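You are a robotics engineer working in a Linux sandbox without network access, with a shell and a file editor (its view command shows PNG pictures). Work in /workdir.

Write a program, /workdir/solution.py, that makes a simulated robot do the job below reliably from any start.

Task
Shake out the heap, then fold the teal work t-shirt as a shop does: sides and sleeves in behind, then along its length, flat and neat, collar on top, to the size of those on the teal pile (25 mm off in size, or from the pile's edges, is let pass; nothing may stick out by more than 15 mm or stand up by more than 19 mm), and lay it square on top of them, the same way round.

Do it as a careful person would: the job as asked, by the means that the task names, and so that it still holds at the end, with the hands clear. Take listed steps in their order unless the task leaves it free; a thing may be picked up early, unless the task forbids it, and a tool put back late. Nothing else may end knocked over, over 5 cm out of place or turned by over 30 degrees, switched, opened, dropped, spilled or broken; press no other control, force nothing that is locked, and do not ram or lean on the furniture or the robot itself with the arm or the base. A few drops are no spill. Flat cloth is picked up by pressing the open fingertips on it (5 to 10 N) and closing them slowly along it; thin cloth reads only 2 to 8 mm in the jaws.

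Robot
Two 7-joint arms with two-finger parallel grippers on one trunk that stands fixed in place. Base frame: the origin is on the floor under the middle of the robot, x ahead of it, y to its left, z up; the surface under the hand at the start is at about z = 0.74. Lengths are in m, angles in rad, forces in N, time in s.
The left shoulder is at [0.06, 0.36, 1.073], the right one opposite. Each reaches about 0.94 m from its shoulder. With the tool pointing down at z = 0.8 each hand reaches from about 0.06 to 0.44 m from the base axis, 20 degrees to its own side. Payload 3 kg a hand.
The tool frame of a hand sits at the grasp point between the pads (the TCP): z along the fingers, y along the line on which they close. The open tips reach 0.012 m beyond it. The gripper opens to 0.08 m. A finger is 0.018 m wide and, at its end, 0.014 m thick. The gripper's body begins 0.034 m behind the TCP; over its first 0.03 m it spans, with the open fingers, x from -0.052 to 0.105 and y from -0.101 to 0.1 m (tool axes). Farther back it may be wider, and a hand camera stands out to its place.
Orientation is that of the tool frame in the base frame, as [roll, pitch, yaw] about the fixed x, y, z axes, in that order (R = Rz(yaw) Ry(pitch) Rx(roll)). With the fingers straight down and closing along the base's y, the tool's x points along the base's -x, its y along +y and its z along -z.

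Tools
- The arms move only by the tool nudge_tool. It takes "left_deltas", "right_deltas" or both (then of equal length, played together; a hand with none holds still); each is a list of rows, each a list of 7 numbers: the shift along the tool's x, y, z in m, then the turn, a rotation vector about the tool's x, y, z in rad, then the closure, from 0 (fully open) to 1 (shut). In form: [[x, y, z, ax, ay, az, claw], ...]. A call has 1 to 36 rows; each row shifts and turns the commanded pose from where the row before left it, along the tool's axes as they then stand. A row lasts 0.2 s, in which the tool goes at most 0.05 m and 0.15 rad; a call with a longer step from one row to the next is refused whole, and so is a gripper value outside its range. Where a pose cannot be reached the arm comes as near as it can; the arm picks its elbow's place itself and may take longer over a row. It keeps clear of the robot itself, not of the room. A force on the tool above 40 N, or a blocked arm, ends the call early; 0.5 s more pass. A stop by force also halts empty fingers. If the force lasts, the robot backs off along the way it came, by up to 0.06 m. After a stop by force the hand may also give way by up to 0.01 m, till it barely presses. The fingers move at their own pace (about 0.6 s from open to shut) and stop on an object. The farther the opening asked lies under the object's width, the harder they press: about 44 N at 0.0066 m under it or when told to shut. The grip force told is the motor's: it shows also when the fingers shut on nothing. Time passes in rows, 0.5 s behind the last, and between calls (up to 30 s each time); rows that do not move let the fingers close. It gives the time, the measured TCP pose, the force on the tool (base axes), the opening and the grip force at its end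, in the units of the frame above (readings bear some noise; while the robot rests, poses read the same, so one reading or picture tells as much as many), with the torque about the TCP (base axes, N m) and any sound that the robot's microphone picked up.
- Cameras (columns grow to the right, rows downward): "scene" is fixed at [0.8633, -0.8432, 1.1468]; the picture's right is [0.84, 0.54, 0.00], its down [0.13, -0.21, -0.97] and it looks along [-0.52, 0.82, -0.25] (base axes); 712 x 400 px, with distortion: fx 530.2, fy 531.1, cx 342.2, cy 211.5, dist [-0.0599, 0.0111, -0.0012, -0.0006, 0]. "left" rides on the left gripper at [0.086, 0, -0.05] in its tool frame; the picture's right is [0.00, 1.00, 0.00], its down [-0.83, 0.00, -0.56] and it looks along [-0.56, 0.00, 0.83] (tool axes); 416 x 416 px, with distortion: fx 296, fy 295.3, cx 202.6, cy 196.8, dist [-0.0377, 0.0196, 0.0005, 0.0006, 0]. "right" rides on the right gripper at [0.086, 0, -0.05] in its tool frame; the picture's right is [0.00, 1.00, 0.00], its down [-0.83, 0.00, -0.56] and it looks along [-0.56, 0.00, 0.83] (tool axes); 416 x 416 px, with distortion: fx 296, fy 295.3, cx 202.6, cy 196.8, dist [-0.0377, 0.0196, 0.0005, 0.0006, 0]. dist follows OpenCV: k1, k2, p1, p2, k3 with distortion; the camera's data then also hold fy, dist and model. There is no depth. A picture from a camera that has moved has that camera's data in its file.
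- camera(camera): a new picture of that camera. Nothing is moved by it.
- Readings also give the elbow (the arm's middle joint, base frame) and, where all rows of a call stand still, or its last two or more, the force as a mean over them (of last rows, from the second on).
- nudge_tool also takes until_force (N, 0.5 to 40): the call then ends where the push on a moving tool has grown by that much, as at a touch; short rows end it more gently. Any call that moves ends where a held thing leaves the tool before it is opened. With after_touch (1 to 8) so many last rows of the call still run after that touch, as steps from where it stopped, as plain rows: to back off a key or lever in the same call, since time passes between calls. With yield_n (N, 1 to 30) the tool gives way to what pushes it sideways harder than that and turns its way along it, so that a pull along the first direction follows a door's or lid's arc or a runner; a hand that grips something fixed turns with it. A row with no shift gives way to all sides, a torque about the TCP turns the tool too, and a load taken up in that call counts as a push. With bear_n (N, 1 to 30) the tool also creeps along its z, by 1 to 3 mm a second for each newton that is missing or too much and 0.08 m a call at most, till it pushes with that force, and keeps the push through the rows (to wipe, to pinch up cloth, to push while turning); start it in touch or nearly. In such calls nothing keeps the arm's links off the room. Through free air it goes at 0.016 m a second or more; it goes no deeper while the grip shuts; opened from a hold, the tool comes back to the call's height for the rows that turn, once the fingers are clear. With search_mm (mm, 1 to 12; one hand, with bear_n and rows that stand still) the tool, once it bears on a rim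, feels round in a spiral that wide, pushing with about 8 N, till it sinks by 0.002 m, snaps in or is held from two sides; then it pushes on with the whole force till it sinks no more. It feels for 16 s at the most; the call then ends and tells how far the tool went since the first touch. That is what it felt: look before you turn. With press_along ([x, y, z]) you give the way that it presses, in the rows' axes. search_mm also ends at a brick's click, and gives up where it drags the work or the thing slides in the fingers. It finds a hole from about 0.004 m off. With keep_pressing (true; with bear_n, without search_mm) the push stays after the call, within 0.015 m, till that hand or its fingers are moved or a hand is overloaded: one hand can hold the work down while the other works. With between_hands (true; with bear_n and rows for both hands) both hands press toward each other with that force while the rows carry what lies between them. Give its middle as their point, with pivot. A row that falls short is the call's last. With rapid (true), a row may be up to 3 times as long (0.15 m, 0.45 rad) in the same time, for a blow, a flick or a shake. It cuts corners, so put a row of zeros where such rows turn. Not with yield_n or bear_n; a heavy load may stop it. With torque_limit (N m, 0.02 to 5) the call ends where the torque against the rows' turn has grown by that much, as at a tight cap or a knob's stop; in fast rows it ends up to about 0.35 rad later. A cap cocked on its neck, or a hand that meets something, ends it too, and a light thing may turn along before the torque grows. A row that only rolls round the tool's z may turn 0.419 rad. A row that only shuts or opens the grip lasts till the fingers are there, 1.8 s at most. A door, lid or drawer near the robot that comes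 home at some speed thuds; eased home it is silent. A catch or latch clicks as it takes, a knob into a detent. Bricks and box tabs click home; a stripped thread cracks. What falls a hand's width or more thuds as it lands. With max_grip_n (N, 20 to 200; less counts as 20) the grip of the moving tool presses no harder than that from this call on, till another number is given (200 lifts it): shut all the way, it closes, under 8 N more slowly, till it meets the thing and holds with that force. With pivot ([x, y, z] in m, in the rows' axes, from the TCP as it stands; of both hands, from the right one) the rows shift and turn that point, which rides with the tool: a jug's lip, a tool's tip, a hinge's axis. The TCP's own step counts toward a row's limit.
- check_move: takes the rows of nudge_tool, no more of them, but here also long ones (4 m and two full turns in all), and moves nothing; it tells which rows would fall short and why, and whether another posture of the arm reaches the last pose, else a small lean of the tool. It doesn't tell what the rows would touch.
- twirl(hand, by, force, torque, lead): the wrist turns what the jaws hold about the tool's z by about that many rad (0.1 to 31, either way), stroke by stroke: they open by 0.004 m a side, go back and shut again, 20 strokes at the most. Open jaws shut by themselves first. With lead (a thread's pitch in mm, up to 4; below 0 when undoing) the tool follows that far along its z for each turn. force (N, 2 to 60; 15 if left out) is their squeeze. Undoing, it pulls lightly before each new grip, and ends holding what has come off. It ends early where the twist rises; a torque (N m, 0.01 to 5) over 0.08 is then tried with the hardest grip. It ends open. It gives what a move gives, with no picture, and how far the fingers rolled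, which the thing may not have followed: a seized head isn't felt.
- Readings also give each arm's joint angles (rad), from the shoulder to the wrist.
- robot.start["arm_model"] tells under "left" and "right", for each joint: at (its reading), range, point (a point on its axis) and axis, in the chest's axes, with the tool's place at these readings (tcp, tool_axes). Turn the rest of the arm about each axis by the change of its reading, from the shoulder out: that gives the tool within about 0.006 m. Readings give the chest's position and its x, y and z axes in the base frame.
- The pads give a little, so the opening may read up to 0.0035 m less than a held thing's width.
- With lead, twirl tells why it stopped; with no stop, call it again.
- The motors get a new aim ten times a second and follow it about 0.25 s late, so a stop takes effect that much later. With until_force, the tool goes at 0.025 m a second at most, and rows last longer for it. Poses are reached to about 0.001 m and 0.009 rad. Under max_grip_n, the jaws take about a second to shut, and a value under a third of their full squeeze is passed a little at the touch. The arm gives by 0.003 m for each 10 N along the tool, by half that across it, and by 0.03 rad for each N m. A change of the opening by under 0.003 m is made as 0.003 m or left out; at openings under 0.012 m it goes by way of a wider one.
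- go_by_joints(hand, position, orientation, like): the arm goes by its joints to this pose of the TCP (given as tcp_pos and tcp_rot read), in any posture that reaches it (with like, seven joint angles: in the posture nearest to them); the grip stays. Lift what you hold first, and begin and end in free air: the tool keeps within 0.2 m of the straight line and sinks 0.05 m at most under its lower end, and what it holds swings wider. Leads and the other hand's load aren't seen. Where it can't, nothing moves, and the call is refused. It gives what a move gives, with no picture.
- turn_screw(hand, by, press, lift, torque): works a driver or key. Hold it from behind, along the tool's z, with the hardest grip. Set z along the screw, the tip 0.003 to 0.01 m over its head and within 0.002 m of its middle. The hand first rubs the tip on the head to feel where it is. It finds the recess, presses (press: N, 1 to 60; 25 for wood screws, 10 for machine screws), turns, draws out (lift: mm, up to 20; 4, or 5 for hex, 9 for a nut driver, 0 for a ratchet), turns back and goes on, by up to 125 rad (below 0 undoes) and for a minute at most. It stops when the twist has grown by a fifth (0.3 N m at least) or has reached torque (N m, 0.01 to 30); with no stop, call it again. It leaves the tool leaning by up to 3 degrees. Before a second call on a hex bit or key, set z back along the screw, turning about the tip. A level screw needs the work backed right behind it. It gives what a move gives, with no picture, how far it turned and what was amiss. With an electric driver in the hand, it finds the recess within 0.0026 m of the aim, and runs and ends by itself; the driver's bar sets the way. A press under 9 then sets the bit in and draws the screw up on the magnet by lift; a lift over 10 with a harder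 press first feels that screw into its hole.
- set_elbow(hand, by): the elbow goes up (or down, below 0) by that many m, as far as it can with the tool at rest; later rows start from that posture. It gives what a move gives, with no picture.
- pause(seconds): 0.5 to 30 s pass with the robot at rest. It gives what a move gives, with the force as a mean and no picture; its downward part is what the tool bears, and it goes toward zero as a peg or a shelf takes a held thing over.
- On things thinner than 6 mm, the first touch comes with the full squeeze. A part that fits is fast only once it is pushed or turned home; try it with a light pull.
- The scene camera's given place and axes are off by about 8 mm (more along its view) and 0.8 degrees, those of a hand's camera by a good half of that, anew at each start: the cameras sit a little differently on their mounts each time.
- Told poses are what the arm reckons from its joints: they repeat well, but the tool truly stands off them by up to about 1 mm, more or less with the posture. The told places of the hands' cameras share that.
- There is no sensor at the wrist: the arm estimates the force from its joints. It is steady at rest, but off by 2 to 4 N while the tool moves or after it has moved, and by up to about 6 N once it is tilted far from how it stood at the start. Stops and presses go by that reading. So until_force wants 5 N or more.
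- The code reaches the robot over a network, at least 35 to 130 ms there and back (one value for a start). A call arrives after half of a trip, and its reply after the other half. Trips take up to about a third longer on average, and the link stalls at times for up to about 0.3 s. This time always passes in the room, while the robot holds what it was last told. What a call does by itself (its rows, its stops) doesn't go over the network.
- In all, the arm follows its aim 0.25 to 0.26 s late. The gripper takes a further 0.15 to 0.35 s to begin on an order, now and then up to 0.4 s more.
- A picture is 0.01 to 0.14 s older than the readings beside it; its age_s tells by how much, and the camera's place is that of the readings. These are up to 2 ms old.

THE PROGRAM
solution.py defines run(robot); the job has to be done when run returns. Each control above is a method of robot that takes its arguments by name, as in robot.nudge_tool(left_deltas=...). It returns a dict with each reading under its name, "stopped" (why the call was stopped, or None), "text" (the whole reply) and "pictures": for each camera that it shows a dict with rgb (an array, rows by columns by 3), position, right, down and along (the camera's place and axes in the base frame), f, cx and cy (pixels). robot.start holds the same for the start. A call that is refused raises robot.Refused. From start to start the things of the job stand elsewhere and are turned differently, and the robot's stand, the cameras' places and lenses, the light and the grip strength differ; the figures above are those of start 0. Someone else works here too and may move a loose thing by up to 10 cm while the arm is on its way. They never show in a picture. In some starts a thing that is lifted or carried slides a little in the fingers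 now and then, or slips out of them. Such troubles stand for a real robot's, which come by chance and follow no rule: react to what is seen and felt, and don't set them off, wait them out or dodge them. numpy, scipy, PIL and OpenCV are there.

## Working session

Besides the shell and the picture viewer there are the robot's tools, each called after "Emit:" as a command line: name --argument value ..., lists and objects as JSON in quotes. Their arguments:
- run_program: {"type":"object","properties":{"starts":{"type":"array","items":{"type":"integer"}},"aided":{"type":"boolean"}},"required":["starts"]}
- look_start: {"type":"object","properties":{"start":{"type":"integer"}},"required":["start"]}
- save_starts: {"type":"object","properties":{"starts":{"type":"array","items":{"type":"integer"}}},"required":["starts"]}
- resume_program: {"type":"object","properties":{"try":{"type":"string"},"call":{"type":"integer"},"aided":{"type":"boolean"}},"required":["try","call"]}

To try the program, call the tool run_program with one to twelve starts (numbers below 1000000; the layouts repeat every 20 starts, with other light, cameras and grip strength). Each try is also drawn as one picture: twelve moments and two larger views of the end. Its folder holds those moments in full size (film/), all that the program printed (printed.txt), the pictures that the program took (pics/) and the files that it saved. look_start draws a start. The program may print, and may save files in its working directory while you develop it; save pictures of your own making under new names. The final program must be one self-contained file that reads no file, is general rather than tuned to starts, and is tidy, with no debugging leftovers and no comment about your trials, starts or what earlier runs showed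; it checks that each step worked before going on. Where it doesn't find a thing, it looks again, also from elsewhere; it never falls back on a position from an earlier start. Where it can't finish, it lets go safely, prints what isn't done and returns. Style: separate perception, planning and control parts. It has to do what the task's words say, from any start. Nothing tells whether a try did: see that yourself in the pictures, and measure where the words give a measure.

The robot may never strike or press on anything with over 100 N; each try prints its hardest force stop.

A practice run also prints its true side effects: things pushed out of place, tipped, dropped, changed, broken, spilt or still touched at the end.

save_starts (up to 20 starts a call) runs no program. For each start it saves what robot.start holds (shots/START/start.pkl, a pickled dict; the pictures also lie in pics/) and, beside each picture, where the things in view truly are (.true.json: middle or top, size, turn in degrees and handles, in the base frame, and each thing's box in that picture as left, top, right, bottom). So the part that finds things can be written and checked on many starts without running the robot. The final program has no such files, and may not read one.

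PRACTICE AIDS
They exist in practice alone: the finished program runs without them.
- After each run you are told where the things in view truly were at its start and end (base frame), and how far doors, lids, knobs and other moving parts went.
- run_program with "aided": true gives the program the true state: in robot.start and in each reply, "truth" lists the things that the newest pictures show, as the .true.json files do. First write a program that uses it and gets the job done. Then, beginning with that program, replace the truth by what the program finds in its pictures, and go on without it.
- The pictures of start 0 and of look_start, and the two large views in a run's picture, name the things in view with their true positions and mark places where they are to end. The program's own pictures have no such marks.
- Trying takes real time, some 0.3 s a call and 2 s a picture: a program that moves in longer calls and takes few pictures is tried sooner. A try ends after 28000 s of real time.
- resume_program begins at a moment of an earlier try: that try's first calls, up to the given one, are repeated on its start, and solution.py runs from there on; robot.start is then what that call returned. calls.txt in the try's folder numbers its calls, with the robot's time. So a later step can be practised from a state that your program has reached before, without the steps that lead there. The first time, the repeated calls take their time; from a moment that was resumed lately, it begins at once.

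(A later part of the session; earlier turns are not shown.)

View /workdir/dev/v.png

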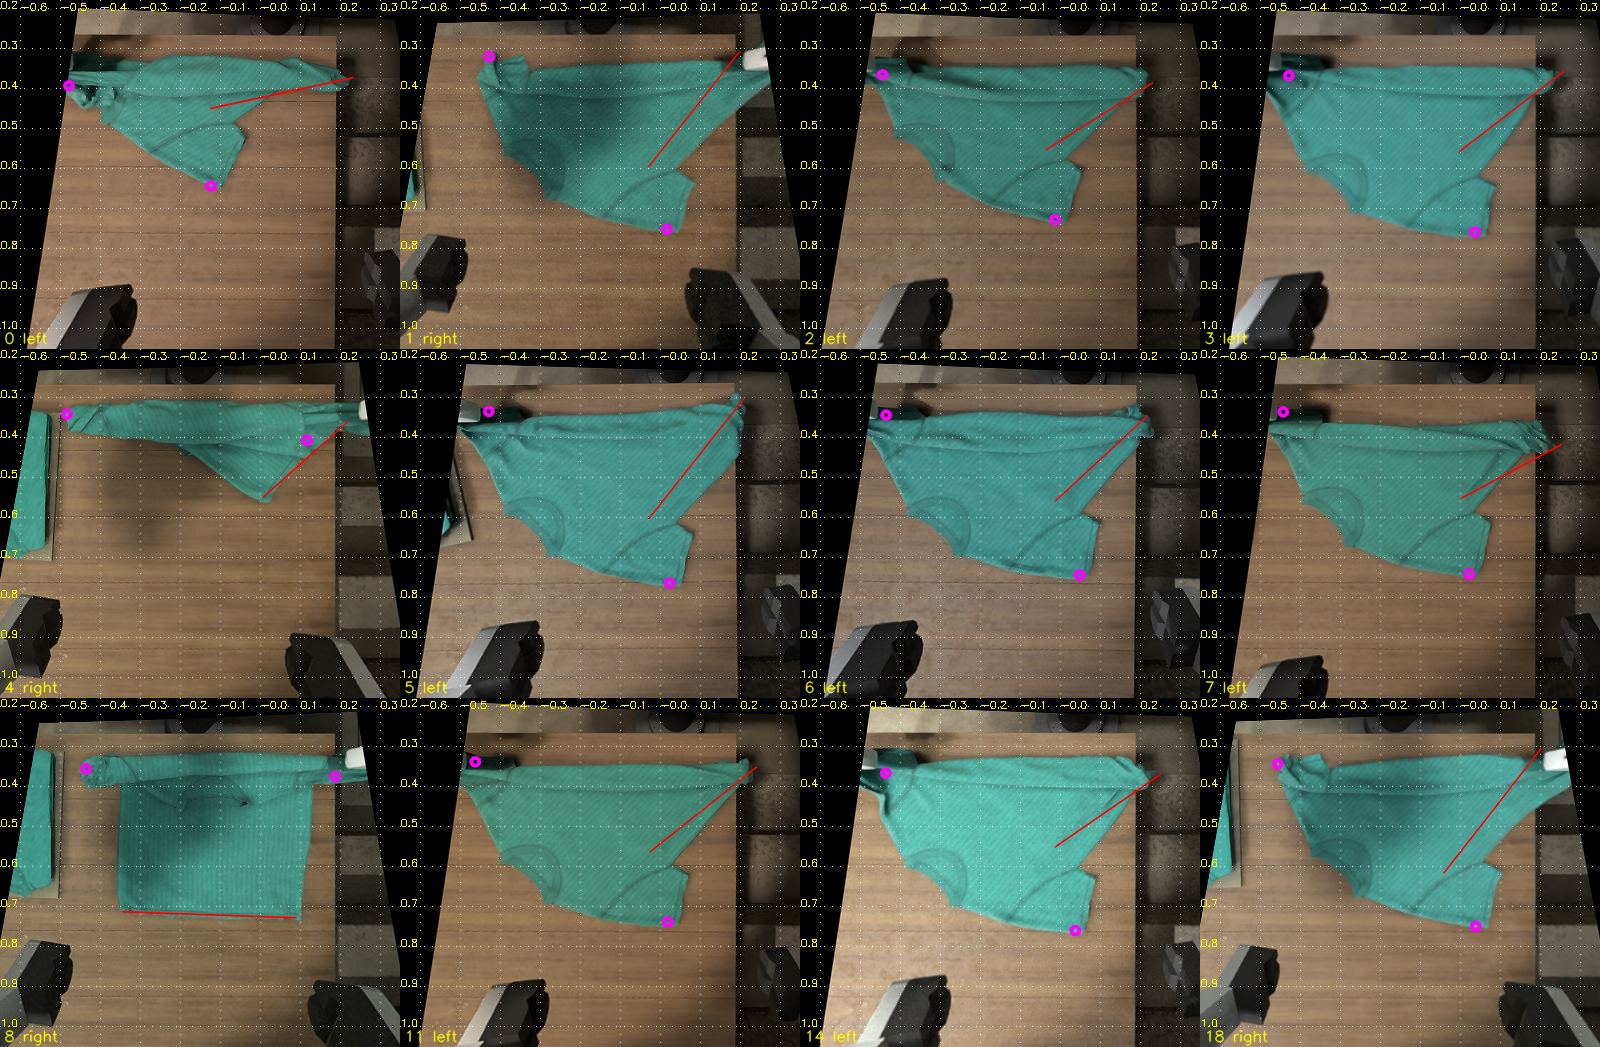

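```bash
cd /workdir; wc -l src/*; cat src/1_head.py src/2_see.py
```

```text
   65 src/1_head.py
  299 src/2_see.py
  202 src/3_plan.py
  107 src/4_ctrl.py
  307 src/5_job.py
   47 src/9_dev.py
 1027 total
"""Shake out a t-shirt, fold it as a shop does and lay it square on the pile."""
import re

import cv2
import numpy as np
from scipy.optimize import least_squares
from scipy.spatial.transform import Rotation

TABLE = 0.74
HANDS = ("left", "right")
OTHER = {"left": "right", "right": "left"}
SIDE = {"left": 1, "right": -1}
SHOULDER = {"left": np.array([0.06, 0.36, 1.073]), "right": np.array([0.06, -0.36, 1.073])}
REACH = (0.27, 0.87)
QUARTER = np.pi / 2
rad = np.radians


class Trouble(Exception):
    """A step did not come out as it should."""


def vec(*values):
    return np.array(values, float)


def norm(v):
    return float(np.linalg.norm(v))


def unit(v):
    return np.asarray(v, float) / max(norm(v), 1e-9)


def heading(a):
    return vec(np.cos(a), np.sin(a))


def angle(v):
    return float(np.arctan2(v[1], v[0]))


def perp(v):
    return vec(-v[1], v[0])


def wrap(a, period=2 * np.pi):
    return (a + period / 2) % period - period / 2


class Frame:
    """Axes on the table: v runs along the heading, u to the left of it."""

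    def __init__(self, origin, turn):
        self.origin, self.turn = np.asarray(origin, float), turn
        self.along, self.across = heading(turn), perp(heading(turn))

    def point(self, v, u):
        return self.origin + np.multiply.outer(v, self.along) + np.multiply.outer(u, self.across)

    def coords(self, points):
        offset = np.asarray(points)[..., :2] - self.origin
        return offset @ self.along, offset @ self.across


# ---------------------------------------------------------------- perception

CELL = 0.002
MAP_ORIGIN = vec(0.14, -1.12)
MAP_SHAPE = (500, 780)
MAP_POINTS = MAP_ORIGIN + CELL * np.stack(np.indices(MAP_SHAPE), -1)
ON_TABLE = (abs(MAP_POINTS[..., 0] - 0.68) < 0.4) & (MAP_POINTS[..., 1] < 0.17)
MOUNT_SPREAD = vec(0.004, 0.004, 0.004, 0.008, 0.008, 0.008)
PILE_TOP = 0.785
HEM = (0.40, 0.54)


def at_height(points, z):
    points = np.asarray(points, float)
    return np.concatenate([points, np.full(points.shape[:-1] + (1,), z)], -1)


def cells(points):
    """Map columns and rows of table points, in OpenCV's order."""
    return ((np.asarray(points) - MAP_ORIGIN) / CELL)[..., ::-1]


def disc(radius):
    size = 2 * int(round(radius)) + 1
    return cv2.getStructuringElement(cv2.MORPH_ELLIPSE, (size, size))


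class View:
    """One picture with its camera model and its cloth pixels."""

    def __init__(self, picture, mount=np.zeros(6)):
        self.rgb = np.asarray(picture["rgb"])
        self.told_eye = np.asarray(picture["position"], float)
        self.told_axes = np.array([picture["right"], picture["down"], picture["along"]], float)
        self.focal = vec(picture["f"], picture.get("fy", picture["f"]))
        self.centre = vec(picture["cx"], picture["cy"])
        self.dist = np.array(picture.get("dist", [0] * 5), float)
        self.remount(mount)
        red, green, blue = cv2.split(cv2.GaussianBlur(self.rgb.astype(np.float32), (0, 0), 0.7))
        self.cloth = (green - red > 0.14 * (green + red) + 2) & (green > 0.85 * blue)
        rows, columns = np.indices(self.cloth.shape)
        self.clear = (rows < self.centre[1] + 0.26 * self.focal[1]) | (abs(columns - self.centre[0]) < 0.27 * self.focal[0])

    def remount(self, mount):
        """Correct the told camera place by a shift and a turn in the camera's own axes."""
        self.eye = self.told_eye + mount[:3] @ self.told_axes
        self.axes = Rotation.from_rotvec(mount[3:]).as_matrix().T @ self.told_axes

    def project(self, points):
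        local = (np.asarray(points, float) - self.eye) @ self.axes.T
        depth = np.maximum(local[..., 2], 1e-6)
        x, y = local[..., 0] / depth, local[..., 1] / depth
        k1, k2, p1, p2, k3 = self.dist
        r2 = np.minimum(x * x + y * y, 2.0)
        gain = 1 + r2 * (k1 + r2 * (k2 + r2 * k3))
        u = x * gain + 2 * p1 * x * y + p2 * (r2 + 2 * x * x)
        v = y * gain + p1 * (r2 + 2 * y * y) + 2 * p2 * x * y
        return np.clip(self.centre + self.focal * np.stack([u, v], -1), -3000, 3000)

    def on_plane(self, pixels, z):
        matrix = np.eye(3)
        matrix[[0, 1], [0, 1]], matrix[:2, 2] = self.focal, self.centre
        flat = cv2.undistortPoints(np.asarray(pixels, float).reshape(-1, 1, 2), matrix, self.dist)
        rays = at_height(flat[:, 0], 1.0) @ self.axes
        return self.eye[:2] + rays[:, :2] * (z - self.eye[2]) / rays[:, 2:]

    def sample(self, image, points):
        """The image's values at a two-dimensional array of points in space."""
        pixels = self.project(points).astype(np.float32)
        return cv2.remap(image.astype(np.float32), pixels[..., 0], pixels[..., 1], cv2.INTER_LINEAR)

    def from_above(self, image, z):
        return self.sample(image, at_height(MAP_POINTS, z))

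    def beside(self, pile):
        """The pixels that do not show the pile."""
        box = np.concatenate([at_height(pile.corners(0.012), z) for z in (TABLE, PILE_TOP + 0.005)])
        hidden = np.zeros(self.cloth.shape, np.uint8)
        if ((box - self.eye) @ self.axes[2]).min() > 0.05:
            cv2.fillConvexPoly(hidden, cv2.convexHull(self.project(box).astype(np.int32)), 1)
        return hidden == 0

    def grain(self):
        """The fine pattern of the table top on the map, and where it can be seen."""
        bare = cv2.erode((self.clear & ~self.cloth).astype(np.uint8), disc(5))
        seen = (self.from_above(bare, TABLE) > 0.99) & ON_TABLE
        shade = self.from_above(np.log(self.rgb.mean(2) + 8), TABLE)
        weight = seen.astype(np.float32)
        fine, broad = (cv2.GaussianBlur(shade * weight, (0, 0), s) / (cv2.GaussianBlur(weight, (0, 0), s) + 1e-6)
                       for s in (0.9, 5))
        return np.clip(fine - broad, -0.06, 0.06) * weight, seen


def match_grain(first, second, search):
    """Places of the table top that two grain maps both show: (place, place, weight matrix)."""
    half = 28
    for row in range(half + search, MAP_SHAPE[0] - half - search, half):
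        for column in range(half + search, MAP_SHAPE[1] - half - search, half):
            inner = np.s_[row - half:row + half + 1, column - half:column + half + 1]
            outer = np.s_[row - half - search:row + half + search + 1, column - half - search:column + half + search + 1]
            if (first[1][inner] & second[1][inner]).mean() < 0.7:
                continue
            score = cv2.matchTemplate(second[0][outer], first[0][inner], cv2.TM_CCOEFF_NORMED)
            _, best, _, (c, r) = cv2.minMaxLoc(score)
            if best < 0.4 or min(r, c) < 1 or max(r, c) >= 2 * search:
                continue
            near = score[r - 1:r + 2, c - 1:c + 2]
            slope = vec(near[2, 1] - near[0, 1], near[1, 2] - near[1, 0]) / 2
            bend = np.maximum(2 * best - vec(near[2, 1] + near[0, 1], near[1, 2] + near[1, 0]), 1e-3)
            shift = vec(r, c) - search + slope / bend
            yield MAP_POINTS[row, column], MAP_POINTS[row, column] + CELL * shift, np.sqrt(bend / 0.2)


def calibrate(views):
    """The mount correction under which the views of one camera agree on the table's grain."""
    mount = np.zeros(6)
    for search in (16, 5):
        grains = [view.grain() for view in views]
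        pairs = []
        for i, j in zip(*np.triu_indices(len(views), 1)):
            found = list(match_grain(grains[i], grains[j], search))
            if found:
                a, b, weights = map(np.array, zip(*found))
                pairs.append((views[i], views[i].project(at_height(a, TABLE)),
                              views[j], views[j].project(at_height(b, TABLE)), weights))

        def misfit(trial):
            for view in views:
                view.remount(trial)
            gaps = [((one.on_plane(p, TABLE) - two.on_plane(q, TABLE)) * w).ravel() for one, p, two, q, w in pairs]
            return np.concatenate(gaps + [0.001 * trial / MOUNT_SPREAD])

        for scale in (0.004, 0.0007):
            mount = least_squares(misfit, mount, loss="cauchy", f_scale=scale, x_scale=MOUNT_SPREAD).x
        r = misfit(mount)
        dbg('calib', mount[:3] * 1e3, np.degrees(mount[3:]), [len(p[1]) for p in pairs], np.percentile(abs(r), [50, 80]) * 1e3)  #DEV
    return mount


class Rectangle(Frame):
    """A folded shirt or the pile, seen from above; the origin is its middle."""

    def __init__(self, origin, turn, length, width):
        super().__init__(origin, turn)
        self.length, self.width = length, width

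    def corners(self, margin=0.0):
        return self.point(vec(-1, -1, 1, 1) * (self.length / 2 + margin),
                          vec(-1, 1, 1, -1) * (self.width / 2 + margin))


class Patch:
    """A connected piece of cloth on the table map."""

    def __init__(self, mask):
        contours, _ = cv2.findContours(mask.astype(np.uint8), cv2.RETR_EXTERNAL, cv2.CHAIN_APPROX_NONE)
        contour = max(contours, key=len)
        self.mask = cv2.drawContours(np.zeros(MAP_SHAPE, np.uint8), [contour], -1, 1, -1) > 0
        self.outline = MAP_ORIGIN + CELL * contour[:, 0, ::-1]
        self.points = MAP_POINTS[self.mask]
        self.area = len(self.points) * CELL ** 2
        self.middle = self.points.mean(0)

    def inward(self, place, radius=0.06):
        near = self.points[np.linalg.norm(self.points - place, axis=1) < radius]
        return unit(near.mean(0) - place)

    def tip(self, way):
        """The end that lies farthest along a direction."""
        reach = self.points @ way
        return self.points[reach > reach.max() - 0.005].mean(0)

    def lobes(self):
        """Places on the outline, those that stick out most first."""
        kernel = disc(0.1 / CELL).astype(np.float32)
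        filled = cv2.filter2D(self.mask.astype(np.float32), -1, kernel / kernel.sum())
        columns, rows = np.round(cells(self.outline)).astype(int).T
        found = []
        for place in self.outline[np.argsort(filled[rows, columns])]:
            if all(norm(place - other) > 0.08 for other in found):
                found.append(place)
        return found


def patches(mask, least=0.004):
    """The pieces of a mask, the largest first."""
    clean = cv2.morphologyEx(mask.astype(np.uint8), cv2.MORPH_OPEN, disc(1))
    clean = cv2.morphologyEx(clean, cv2.MORPH_CLOSE, disc(2))
    _, labels, stats, _ = cv2.connectedComponentsWithStats(clean)
    order = 1 + np.argsort(-stats[1:, cv2.CC_STAT_AREA])
    return [Patch(labels == k) for k in order if stats[k, cv2.CC_STAT_AREA] * CELL ** 2 > least]


def find_shirt(views, pile, z=TABLE + 0.005):
    """The largest piece of cloth beside the pile that no view shows as bare table."""
    cloth, bare = np.zeros((2, *MAP_SHAPE), bool)
    for view in views:
        cloth |= view.from_above(view.cloth & view.beside(pile), z) > 0.5
        bare |= view.from_above(~view.cloth & view.clear & view.beside(pile), z) > 0.5
    found = patches(cloth & ~bare, 0.001)
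    return found[0] if found else None


def find_pile(view):
    """The piece of cloth that fills its bounding rectangle best."""
    best, best_fill = None, 0.88
    for patch in patches(view.from_above(view.cloth, PILE_TOP) > 0.5, 0.05):
        middle, size, degrees = cv2.minAreaRect(patch.outline.astype(np.float32))
        turn = wrap(rad(degrees) + (QUARTER if size[1] > size[0] else 0), np.pi)
        fill = patch.area / (size[0] * size[1])
        if fill > best_fill:
            best, best_fill = Rectangle(middle, turn, max(size), min(size)), fill
    return best


def track_pile(view, pile):
    """The pile near its last known place, also where the shirt lies against it."""
    step, half = 0.004, 0.28
    grid = step * (np.stack(np.indices((201, 201)), -1) - 100)
    seen = view.sample(view.cloth, at_height(pile.origin + grid, PILE_TOP))
    count = int(half / step)
    local = grid[100 - count:101 + count, 100 - count:101 + count]
    best = (0.6, pile)
    for turn in pile.turn + rad(np.arange(-30, 31, 2)):
        v, u = Frame((0, 0), turn).coords(local)
        outside = np.maximum(abs(v) - pile.length / 2, abs(u) - pile.width / 2)
        inner, outer = (outside < 0) & (outside > -0.04), (outside > 0) & (outside < 0.04)
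        template = (inner / inner.sum() - outer / outer.sum()).astype(np.float32)
        _, score, _, (column, row) = cv2.minMaxLoc(cv2.matchTemplate(seen, template, cv2.TM_CCORR))
        if score > best[0]:
            middle = pile.origin + grid[row + count, column + count]
            best = (score, Rectangle(middle, turn, pile.length, pile.width))
    return best[1]


def hanging_length(view, pile, grip):
    """How far the cloth hangs down from a grip, seen from the side."""
    normal = unit(grip[:2] - view.eye[:2])
    drop, aside = np.meshgrid(np.arange(0.05, 0.9, 0.004), np.arange(-0.25, 0.25, 0.004), indexing="ij")
    sheet = np.dstack([grip[:2] + aside[..., None] * perp(normal), grip[2] - drop])
    seen = (view.sample(view.cloth & view.beside(pile), sheet) > 0.5).astype(np.uint8)
    count, labels, stats, _ = cv2.connectedComponentsWithStats(seen)
    if count < 2:
        return 0.0
    largest = labels == 1 + np.argmax(stats[1:, cv2.CC_STAT_AREA])
    return float(drop[largest].max()) if drop[largest].min() < 0.25 else 0.0


def find_hem(patch):
    """The two square corners of a straight far edge, by hand; None if the hem does not lie out."""
    corners = {hand: patch.tip(unit(vec(1, SIDE[hand]))) for hand in HANDS}
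    edge = corners["left"] - corners["right"]
    frame = Frame((corners["left"] + corners["right"]) / 2, angle(edge) - QUARTER)
    v, u = frame.coords(patch.points)
    behind = (v > -0.16) & (abs(u) < norm(edge) / 2)
    filled = behind.sum() * CELL ** 2 / max(0.16 * norm(edge), 1e-9)
    beside = ((v > -0.16) & (abs(u) > norm(edge) / 2 + 0.04)).sum() * CELL ** 2
    dbg('hem?', norm(edge), filled, v.max(), beside)  #DEV
    return corners if HEM[0] < norm(edge) < HEM[1] and filled > 0.88 and v.max() < 0.03 and beside < 0.002 else None


def fit_body(patch, guess):
    """The frame of a shirt or strip that lies flat: origin in the middle of the hem, v away from the collar."""
    frame = guess
    for _ in range(3):
        v, u = frame.coords(patch.points)
        hem = np.percentile(v, 99)
        levels = hem - np.arange(0.05, 0.36, 0.02)
        spans = np.array([(u[band].min(), u[band].max()) for band in (abs(v - level) < 0.01 for level in levels) if band.any()])
        if len(spans) < len(levels):
            raise Trouble("the shirt does not lie out at full length")
        slope, offset = np.polyfit(levels, spans.mean(1), 1)
        frame = Frame(frame.point(hem, offset + slope * hem), frame.turn + np.arctan(slope))
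    hem = end_of(patch, frame)
    return Rectangle(frame.point(hem, 0), frame.turn, hem - frame.coords(patch.points)[0].min(),
                     float(np.median(np.ptp(spans, axis=1))))


def end_of(patch, frame):
    """How far along the frame the middle of the cloth reaches."""
    v, u = frame.coords(patch.points)
    return float(np.median([v[abs(u - level) < 0.01].max(initial=-1) for level in np.linspace(-0.1, 0.1, 11)]))


def edge_at(patch, frame, level, side):
    """How far to one side the cloth reaches at a level along the frame."""
    v, u = frame.coords(patch.points)
    return float((side * u[abs(v - level) < 0.012]).max(initial=0))


def sleeve_end(patch, body, side, hand):
    """The outermost place (v, u) of a sleeve that lies on the table within a hand's reach."""
    v, u = body.coords(patch.points)
    inside = cv2.erode((patch.mask & ON_TABLE).astype(np.uint8), disc(6))[patch.mask] > 0
    near = np.linalg.norm(patch.points - SHOULDER[hand][:2], axis=1) < REACH[1] - 0.01
    best = np.argmax(np.where(inside & near, side * u - 8 * (v + 0.72 * body.length) ** 2, -np.inf))
    return v[best], side * u[best]
```

```bash
cd /workdir; cat src/3_plan.py src/4_ctrl.py
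```

```text
# ------------------------------------------------------------------ planning
# A pose is [x, y, z, yaw, lean_x, lean_y, closure]. With yaw 0 the jaws close along y and the
# camera is on the robot's side; lean is the way the fingers point off the vertical, times the angle.
# A closure of NaN leaves the jaws as they are.

DOWN = np.diag([-1.0, 1.0, -1.0])
CAMERA_PLACE = vec(0.086, 0, -0.05)
CAMERA_AXIS = vec(-0.561, 0, 0.828)
KEEP = np.nan
FINGER_HALF = 0.009
BOARD_RIM = 0.014
SHARPEST_BEND = 3.0
CARRY_LEAN = {"left": rad(35), "right": 0.0}


def tool_axes(yaw, lean):
    tilt = Rotation.from_rotvec([lean[1], -lean[0], 0])
    return (tilt * Rotation.from_rotvec([0, 0, yaw])).as_matrix() @ DOWN


def yaw_and_lean(axes):
    lean = unit(axes[:2, 2]) * np.arccos(np.clip(-axes[2, 2], -1, 1))
    level = tool_axes(0, lean)
    return np.arctan2(-axes[:, 0] @ level[:, 1], axes[:, 0] @ level[:, 0]), lean


def azimuth(hand, place):
    return angle(np.asarray(place)[:2] - SHOULDER[hand][:2])


def middle_yaw(hand, place):
    """The yaw at which the wrist stands in the middle of its range."""
    return azimuth(hand, place) - SIDE[hand] * np.pi / 4


def stretch(hand, place, lean):
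    """The distance from shoulder to wrist that a pose needs; the arm allows 0.719 m."""
    fingers = tool_axes(0, lean)[:, 2]
    flange = np.asarray(place) - 0.21 * fingers - SHOULDER[hand]
    along = flange @ fingers
    return np.hypot(along, norm(flange - along * fingers) - 0.088)


def easy_lean(hand, place, way=None, most=90, limit=0.68):
    """The least lean along a direction that keeps the elbow bent."""
    way = heading(azimuth(hand, place)) if way is None else way
    tilts = rad(np.arange(0, most + 1.0, 2))
    needs = np.array([stretch(hand, place, tilt * way) for tilt in tilts])
    return tilts[np.argmax(needs <= max(limit, needs.min() + 0.004))] * way


def pose(hand, place, yaw=None, lean=None, closure=KEEP):
    yaw = azimuth(hand, place) if yaw is None else yaw
    lean = easy_lean(hand, place) if lean is None else lean
    if np.isscalar(lean):
        lean = lean * heading(azimuth(hand, place))
    middle = middle_yaw(hand, place)
    return vec(*place, middle + wrap(yaw - middle), *lean, closure)


def camera_pose(hand, eye, target, yaw=None):
    """The pose that puts a hand's camera at a place and aims it at a target."""
    sight = unit(target - eye)
    yaw = angle(sight) if yaw is None else yaw
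    lean = least_squares(lambda lean: tool_axes(yaw, lean) @ CAMERA_AXIS - sight, [0, 0]).x
    return pose(hand, eye - tool_axes(yaw, lean) @ CAMERA_PLACE, yaw, lean, 0.0)


def shifted(start, dx=0.0, dy=0.0, dz=0.0, closure=None):
    moved = start + vec(dx, dy, dz, 0, 0, 0, 0)
    if closure is not None:
        moved[6] = closure
    return moved


def turn_between(a, b):
    return Rotation.from_matrix(tool_axes(a[3], a[4:6]).T @ tool_axes(b[3], b[4:6])).magnitude()


def interpolate(starts, ways, step, turn):
    """One pose per row for each hand; the hands pass their way points together."""
    now, paths = dict(starts), {hand: [] for hand in ways}
    for k in range(max(map(len, ways.values()))):
        goals, count = {}, 1
        for hand, way in ways.items():
            goal = way[min(k, len(way) - 1)]
            goals[hand] = np.where(np.isnan(goal), now[hand], goal)
            marks = np.linspace(now[hand], goals[hand], 5)
            turned = sum(turn_between(a, b) for a, b in zip(marks, marks[1:]))
            count = max(count, int(np.ceil(max(norm(marks[-1, :3] - marks[0, :3]) / step, turned / turn))))
        for hand in ways:
            paths[hand] += list(np.linspace(now[hand], goals[hand], count + 1)[1:])
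        now = goals
    return paths


def calmed(path, rows):
    """A path averaged over one swing of the hanging cloth, so that it leaves no swing behind."""
    padded = np.array([path[0]] * (rows - 1) + list(path) + [path[-1]] * (rows - 1))
    return [padded[k:k + rows].mean(0) for k in range(len(path) + rows - 1)]


def to_rows(place, axes, path, scale=1):
    """Poses as steps in the tool's own axes."""
    rows = []
    for goal in path:
        shift = axes.T @ (goal[:3] - place)
        turn = Rotation.from_matrix(axes.T @ tool_axes(goal[3], goal[4:6])).as_rotvec()
        shift *= min(1, 0.0499 * scale / max(norm(shift), 1e-9))
        turn *= min(1, 0.1499 * scale / max(norm(turn), 1e-9))
        rows.append([*map(float, shift), *map(float, turn), float(np.clip(goal[6], 0, 1))])
        place, axes = place + axes @ shift, axes @ Rotation.from_rotvec(turn).as_matrix()
    return rows


def pinch_pose(hand, place, closing, near_yaw=None):
    """Fingertips on the cloth, closing along a direction, with the wrist in easy range.

    Far out the hand has to lean. It then closes across its reach with the camera on the high side,
    so that both fingertips and nothing else meet the table."""
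    tcp = vec(*place, TABLE + 0.012)
    lean = easy_lean(hand, tcp, most=34, limit=0.70)
    if norm(lean) > rad(5):
        return pose(hand, tcp, azimuth(hand, place) + np.pi, lean)
    near_yaw = middle_yaw(hand, place) if near_yaw is None else near_yaw
    return pose(hand, tcp, near_yaw + wrap(angle(closing) + QUARTER - near_yaw, np.pi), 0)


def can_pinch(hand, place):
    return REACH[0] < norm(place - SHOULDER[hand][:2]) < REACH[1]


def sheet_pose(hand, place, yaw, forward):
    """A hand that holds up an edge: it leans only across that edge."""
    return pose(hand, place, yaw, easy_lean(hand, place, forward))


def upright_pose(hand, place, yaw):
    """A hand as upright as its reach allows."""
    return pose(hand, place, yaw, easy_lean(hand, place, most=60, limit=0.70))


def carrying_poses(frame, v, holds, z):
    """Both hands at the corners of the packet's fold.

    A turn within the hanging cloth would pleat it, so each keeps its lean along the fold; both swing about the fold."""
    for swing in rad(np.arange(0, 61, 3)):
        poses = {}
        for hand, u in holds.items():
            leaning = tool_axes(frame.turn - SIDE[hand] * QUARTER, -SIDE[hand] * CARRY_LEAN[hand] * frame.across)
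            yaw, lean = yaw_and_lean(tool_axes(0, swing * frame.along) @ DOWN @ leaning)
            poses[hand] = pose(hand, vec(*frame.point(v, u), z), yaw, lean)
        if all(stretch(hand, p[:3], p[4:6]) < 0.712 for hand, p in poses.items()):
            break
    return poses


def low_pose(hand, place, most=50):
    """A hand that reaches across under the other arm: the farther out, the flatter."""
    far = norm(place[:2] - SHOULDER[hand][:2])
    return pose(hand, place, azimuth(hand, place) + np.pi, rad(np.clip(110 * (far - 0.35), 0, most)))


def fold_arc(grip, landing, rise, first, last):
    """Places on a flattened half circle from a grip to its landing, at two heights over the table."""
    return [vec(*(grip + (landing - grip) * (1 - np.cos(t)) / 2),
                TABLE + first + (last - first) * t / np.pi + rise * norm(landing - grip) / 2 * np.sin(t))
            for t in np.linspace(0, np.pi, 9)[1:]]


def push_tracks(pile, goal, side):
    """Two strokes that push the board by one long edge; each lists the fingertips' frames.

    The board only runs square to the pushed edge, so it is steered along two arcs,
    each pushed off its middle by what the bend needs."""
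    travel = goal.origin - pile.origin
    first, last, length = pile.turn - side * QUARTER, goal.turn - side * QUARTER, norm(travel) / 2
    between = first + wrap(2 * angle(travel) - (first + last) / 2 - first)
    between = np.clip(between, max(first, last) - SHARPEST_BEND * length, min(first, last) + SHARPEST_BEND * length)
    start, tracks = pile.origin, []
    for a, b in ((first, between), (between, last)):
        bend = (b - a) / length
        offset = -np.clip(0.024 * bend * (1 + 0.08 * bend ** 2), -0.11, 0.11)
        middles = [Frame(start + t * length * heading(a + t * (b - a) / 2), a + t * (b - a)) for t in np.linspace(0, 1, 5)]
        tracks.append([Frame(m.point(-pile.width / 2 - BOARD_RIM - FINGER_HALF, offset), m.turn) for m in middles])
        start = middles[-1].origin
    return tracks


def pushing_pose(frame, back, z, flat):
    """The open right hand at the board's edge: nearly upright, or flat so that its palm stays off the shirt on top."""
    yaw, lean = (frame.turn + np.pi, rad(49)) if flat else (frame.turn, rad(9))
    return pose("right", vec(*frame.point(-back, 0), z), yaw, lean * frame.along, 0.0)


def laying_track(pile, length):
    """Places (v, z) of the fold while a hanging packet is laid from the pile's far end to its near end."""
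    near, top = -pile.length / 2 + 0.016, PILE_TOP + 0.003
    return [(near + length + 0.005, top + length + 0.03), (near + length - 0.05, top + length - 0.035),
            (near + length / 2 - 0.01, top + length / 2 + 0.012), (near + 0.03, top + 0.06), (near, top + 0.035)]


# ------------------------------------------------------------------- control

PINCH_OPENING = 1 - 0.05 / 0.08
PINCH_FORCE = 7
HELD_WIDTH = 0.0015


class Arms:
    """Moves the two hands and keeps their newest readings."""

    def __init__(self, robot):
        self.robot = robot
        self.readings = dict(robot.start)
        self.mounts = {hand: np.zeros(6) for hand in HANDS}
        self.closure = {hand: 1.0 if self.width(hand) < 0.02 else 0.0 for hand in HANDS}

    def place(self, hand):
        return np.array(self.readings[hand + "_tcp_pos"], float)

    def axes(self, hand):
        return Rotation.from_euler("xyz", self.readings[hand + "_tcp_rot"]).as_matrix()

    def width(self, hand):
        return self.readings[hand + "_gripper_width"]

    def holds(self, hand):
        return self.closure[hand] > 0.9 and self.width(hand) > HELD_WIDTH

    def here(self, hand):
        place, (yaw, lean) = self.place(hand), yaw_and_lean(self.axes(hand))
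        guess = azimuth(hand, place) + SIDE[hand] * self.readings[hand + "_joint angles"][6]
        return vec(*place, guess + wrap(yaw - guess), *lean, KEEP)

    def send(self, rows, **options):
        """One call; returns how many rows ran, since a row that falls short is the call's last."""
        try:
            reply = self.robot.nudge_tool(**{hand + "_deltas": r for hand, r in rows.items()}, **options)
        except self.robot.Refused as refusal:
            raise Trouble(f"a move was refused: {refusal}") from refusal
        self.readings.update(reply)
        short = [int(row) for row in re.findall(r"as far as the arm can: row (\d+)", reply["text"])]
        ran = min(short, default=max(map(len, rows.values())))
        self.closure.update({hand: r[ran - 1][6] for hand, r in rows.items()})
        if reply.get("stopped") and "until_force" not in options:
            raise Trouble(reply["stopped"])
        return ran

    def play(self, paths, slack=0.03, **options):
        scale, done = 3 if options.get("rapid") else 1, 0
        while done < max(map(len, paths.values())):
            done += self.send({hand: to_rows(self.place(hand), self.axes(hand), path[done:done + 36], scale)
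                               for hand, path in paths.items()}, **options)
        for hand, path in paths.items():
            miss = norm(self.place(hand) - path[-1][:3])
            if miss > .006: dbg('SHORT', hand, miss, path[-1])  #DEV
            if miss > slack:
                raise Trouble(f"the {hand} hand did not get to its place")

    def go(self, ways, step=0.048, turn=0.14, calm=0, **options):
        """Move hands through way points: {hand: pose or list of poses}."""
        ways = {hand: way if isinstance(way, list) else [way] for hand, way in ways.items()}
        starts = {hand: shifted(self.here(hand), closure=self.closure[hand]) for hand in ways}
        paths = interpolate(starts, ways, step, turn)
        if calm:
            paths = {hand: calmed([starts[hand]] + path, calm)[1:] for hand, path in paths.items()}
        self.play(paths, **options)

    def look(self, hand):
        reply = self.robot.camera(camera=hand)
        self.readings.update(reply)
        return View(reply["pictures"][hand], self.mounts[hand])

    def press(self, hands, force, closure, rows=2):
        self.send({hand: [[0] * 6 + [closure]] * rows for hand in hands}, bear_n=force)

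    def touch_down(self, hand):
        """Feel for the surface just under the fingertips; returns the hand's height there."""
        for _ in range(4):
            self.press([hand], PINCH_FORCE, self.closure[hand], 6)
            if self.readings[hand + "_contact_force"][2] > 0.7 * PINCH_FORCE:
                return self.place(hand)[2]
        raise Trouble(f"the {hand} hand does not find the table")

    def pinch(self, poses, opening=PINCH_OPENING):
        """Press the open fingertips on the cloth and close them along it."""
        self.go({hand: [shifted(p, dz=0.07, closure=opening), shifted(p, dz=0.01, closure=opening)]
                 for hand, p in poses.items()}, slack=0.012)
        self.press(poses, PINCH_FORCE, opening)
        self.send({hand: [[0] * 6 + [1]] for hand in poses}, bear_n=PINCH_FORCE)
        self.check_grip(poses)

    def check_grip(self, hands):
        for hand in hands:
            if not self.holds(hand):
                raise Trouble(f"the {hand} hand holds no cloth")

    def let_go(self, hands, rise=0.1):
        """Open the jaws and draw them off the cloth."""
        heights = [0.001, 0.002, 0.003, 0.004, 0.005, 0.02, *np.linspace(0.02, rise, 2 + int(rise / 0.05))[1:]]
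        self.play({hand: [shifted(self.here(hand), dz=dz, closure=PINCH_OPENING) for dz in heights] for hand in hands})

    def wipe_off(self, hands, stroke):
        """Open the jaws and stroke the pinched edge over as they leave."""
        self.send({hand: [[0] * 6 + [0.7]] for hand in hands})
        self.go({hand: [shifted(self.here(hand), *stroke, dz) for dz in (0.002, 0.1)] for hand in hands}, step=0.03)
```

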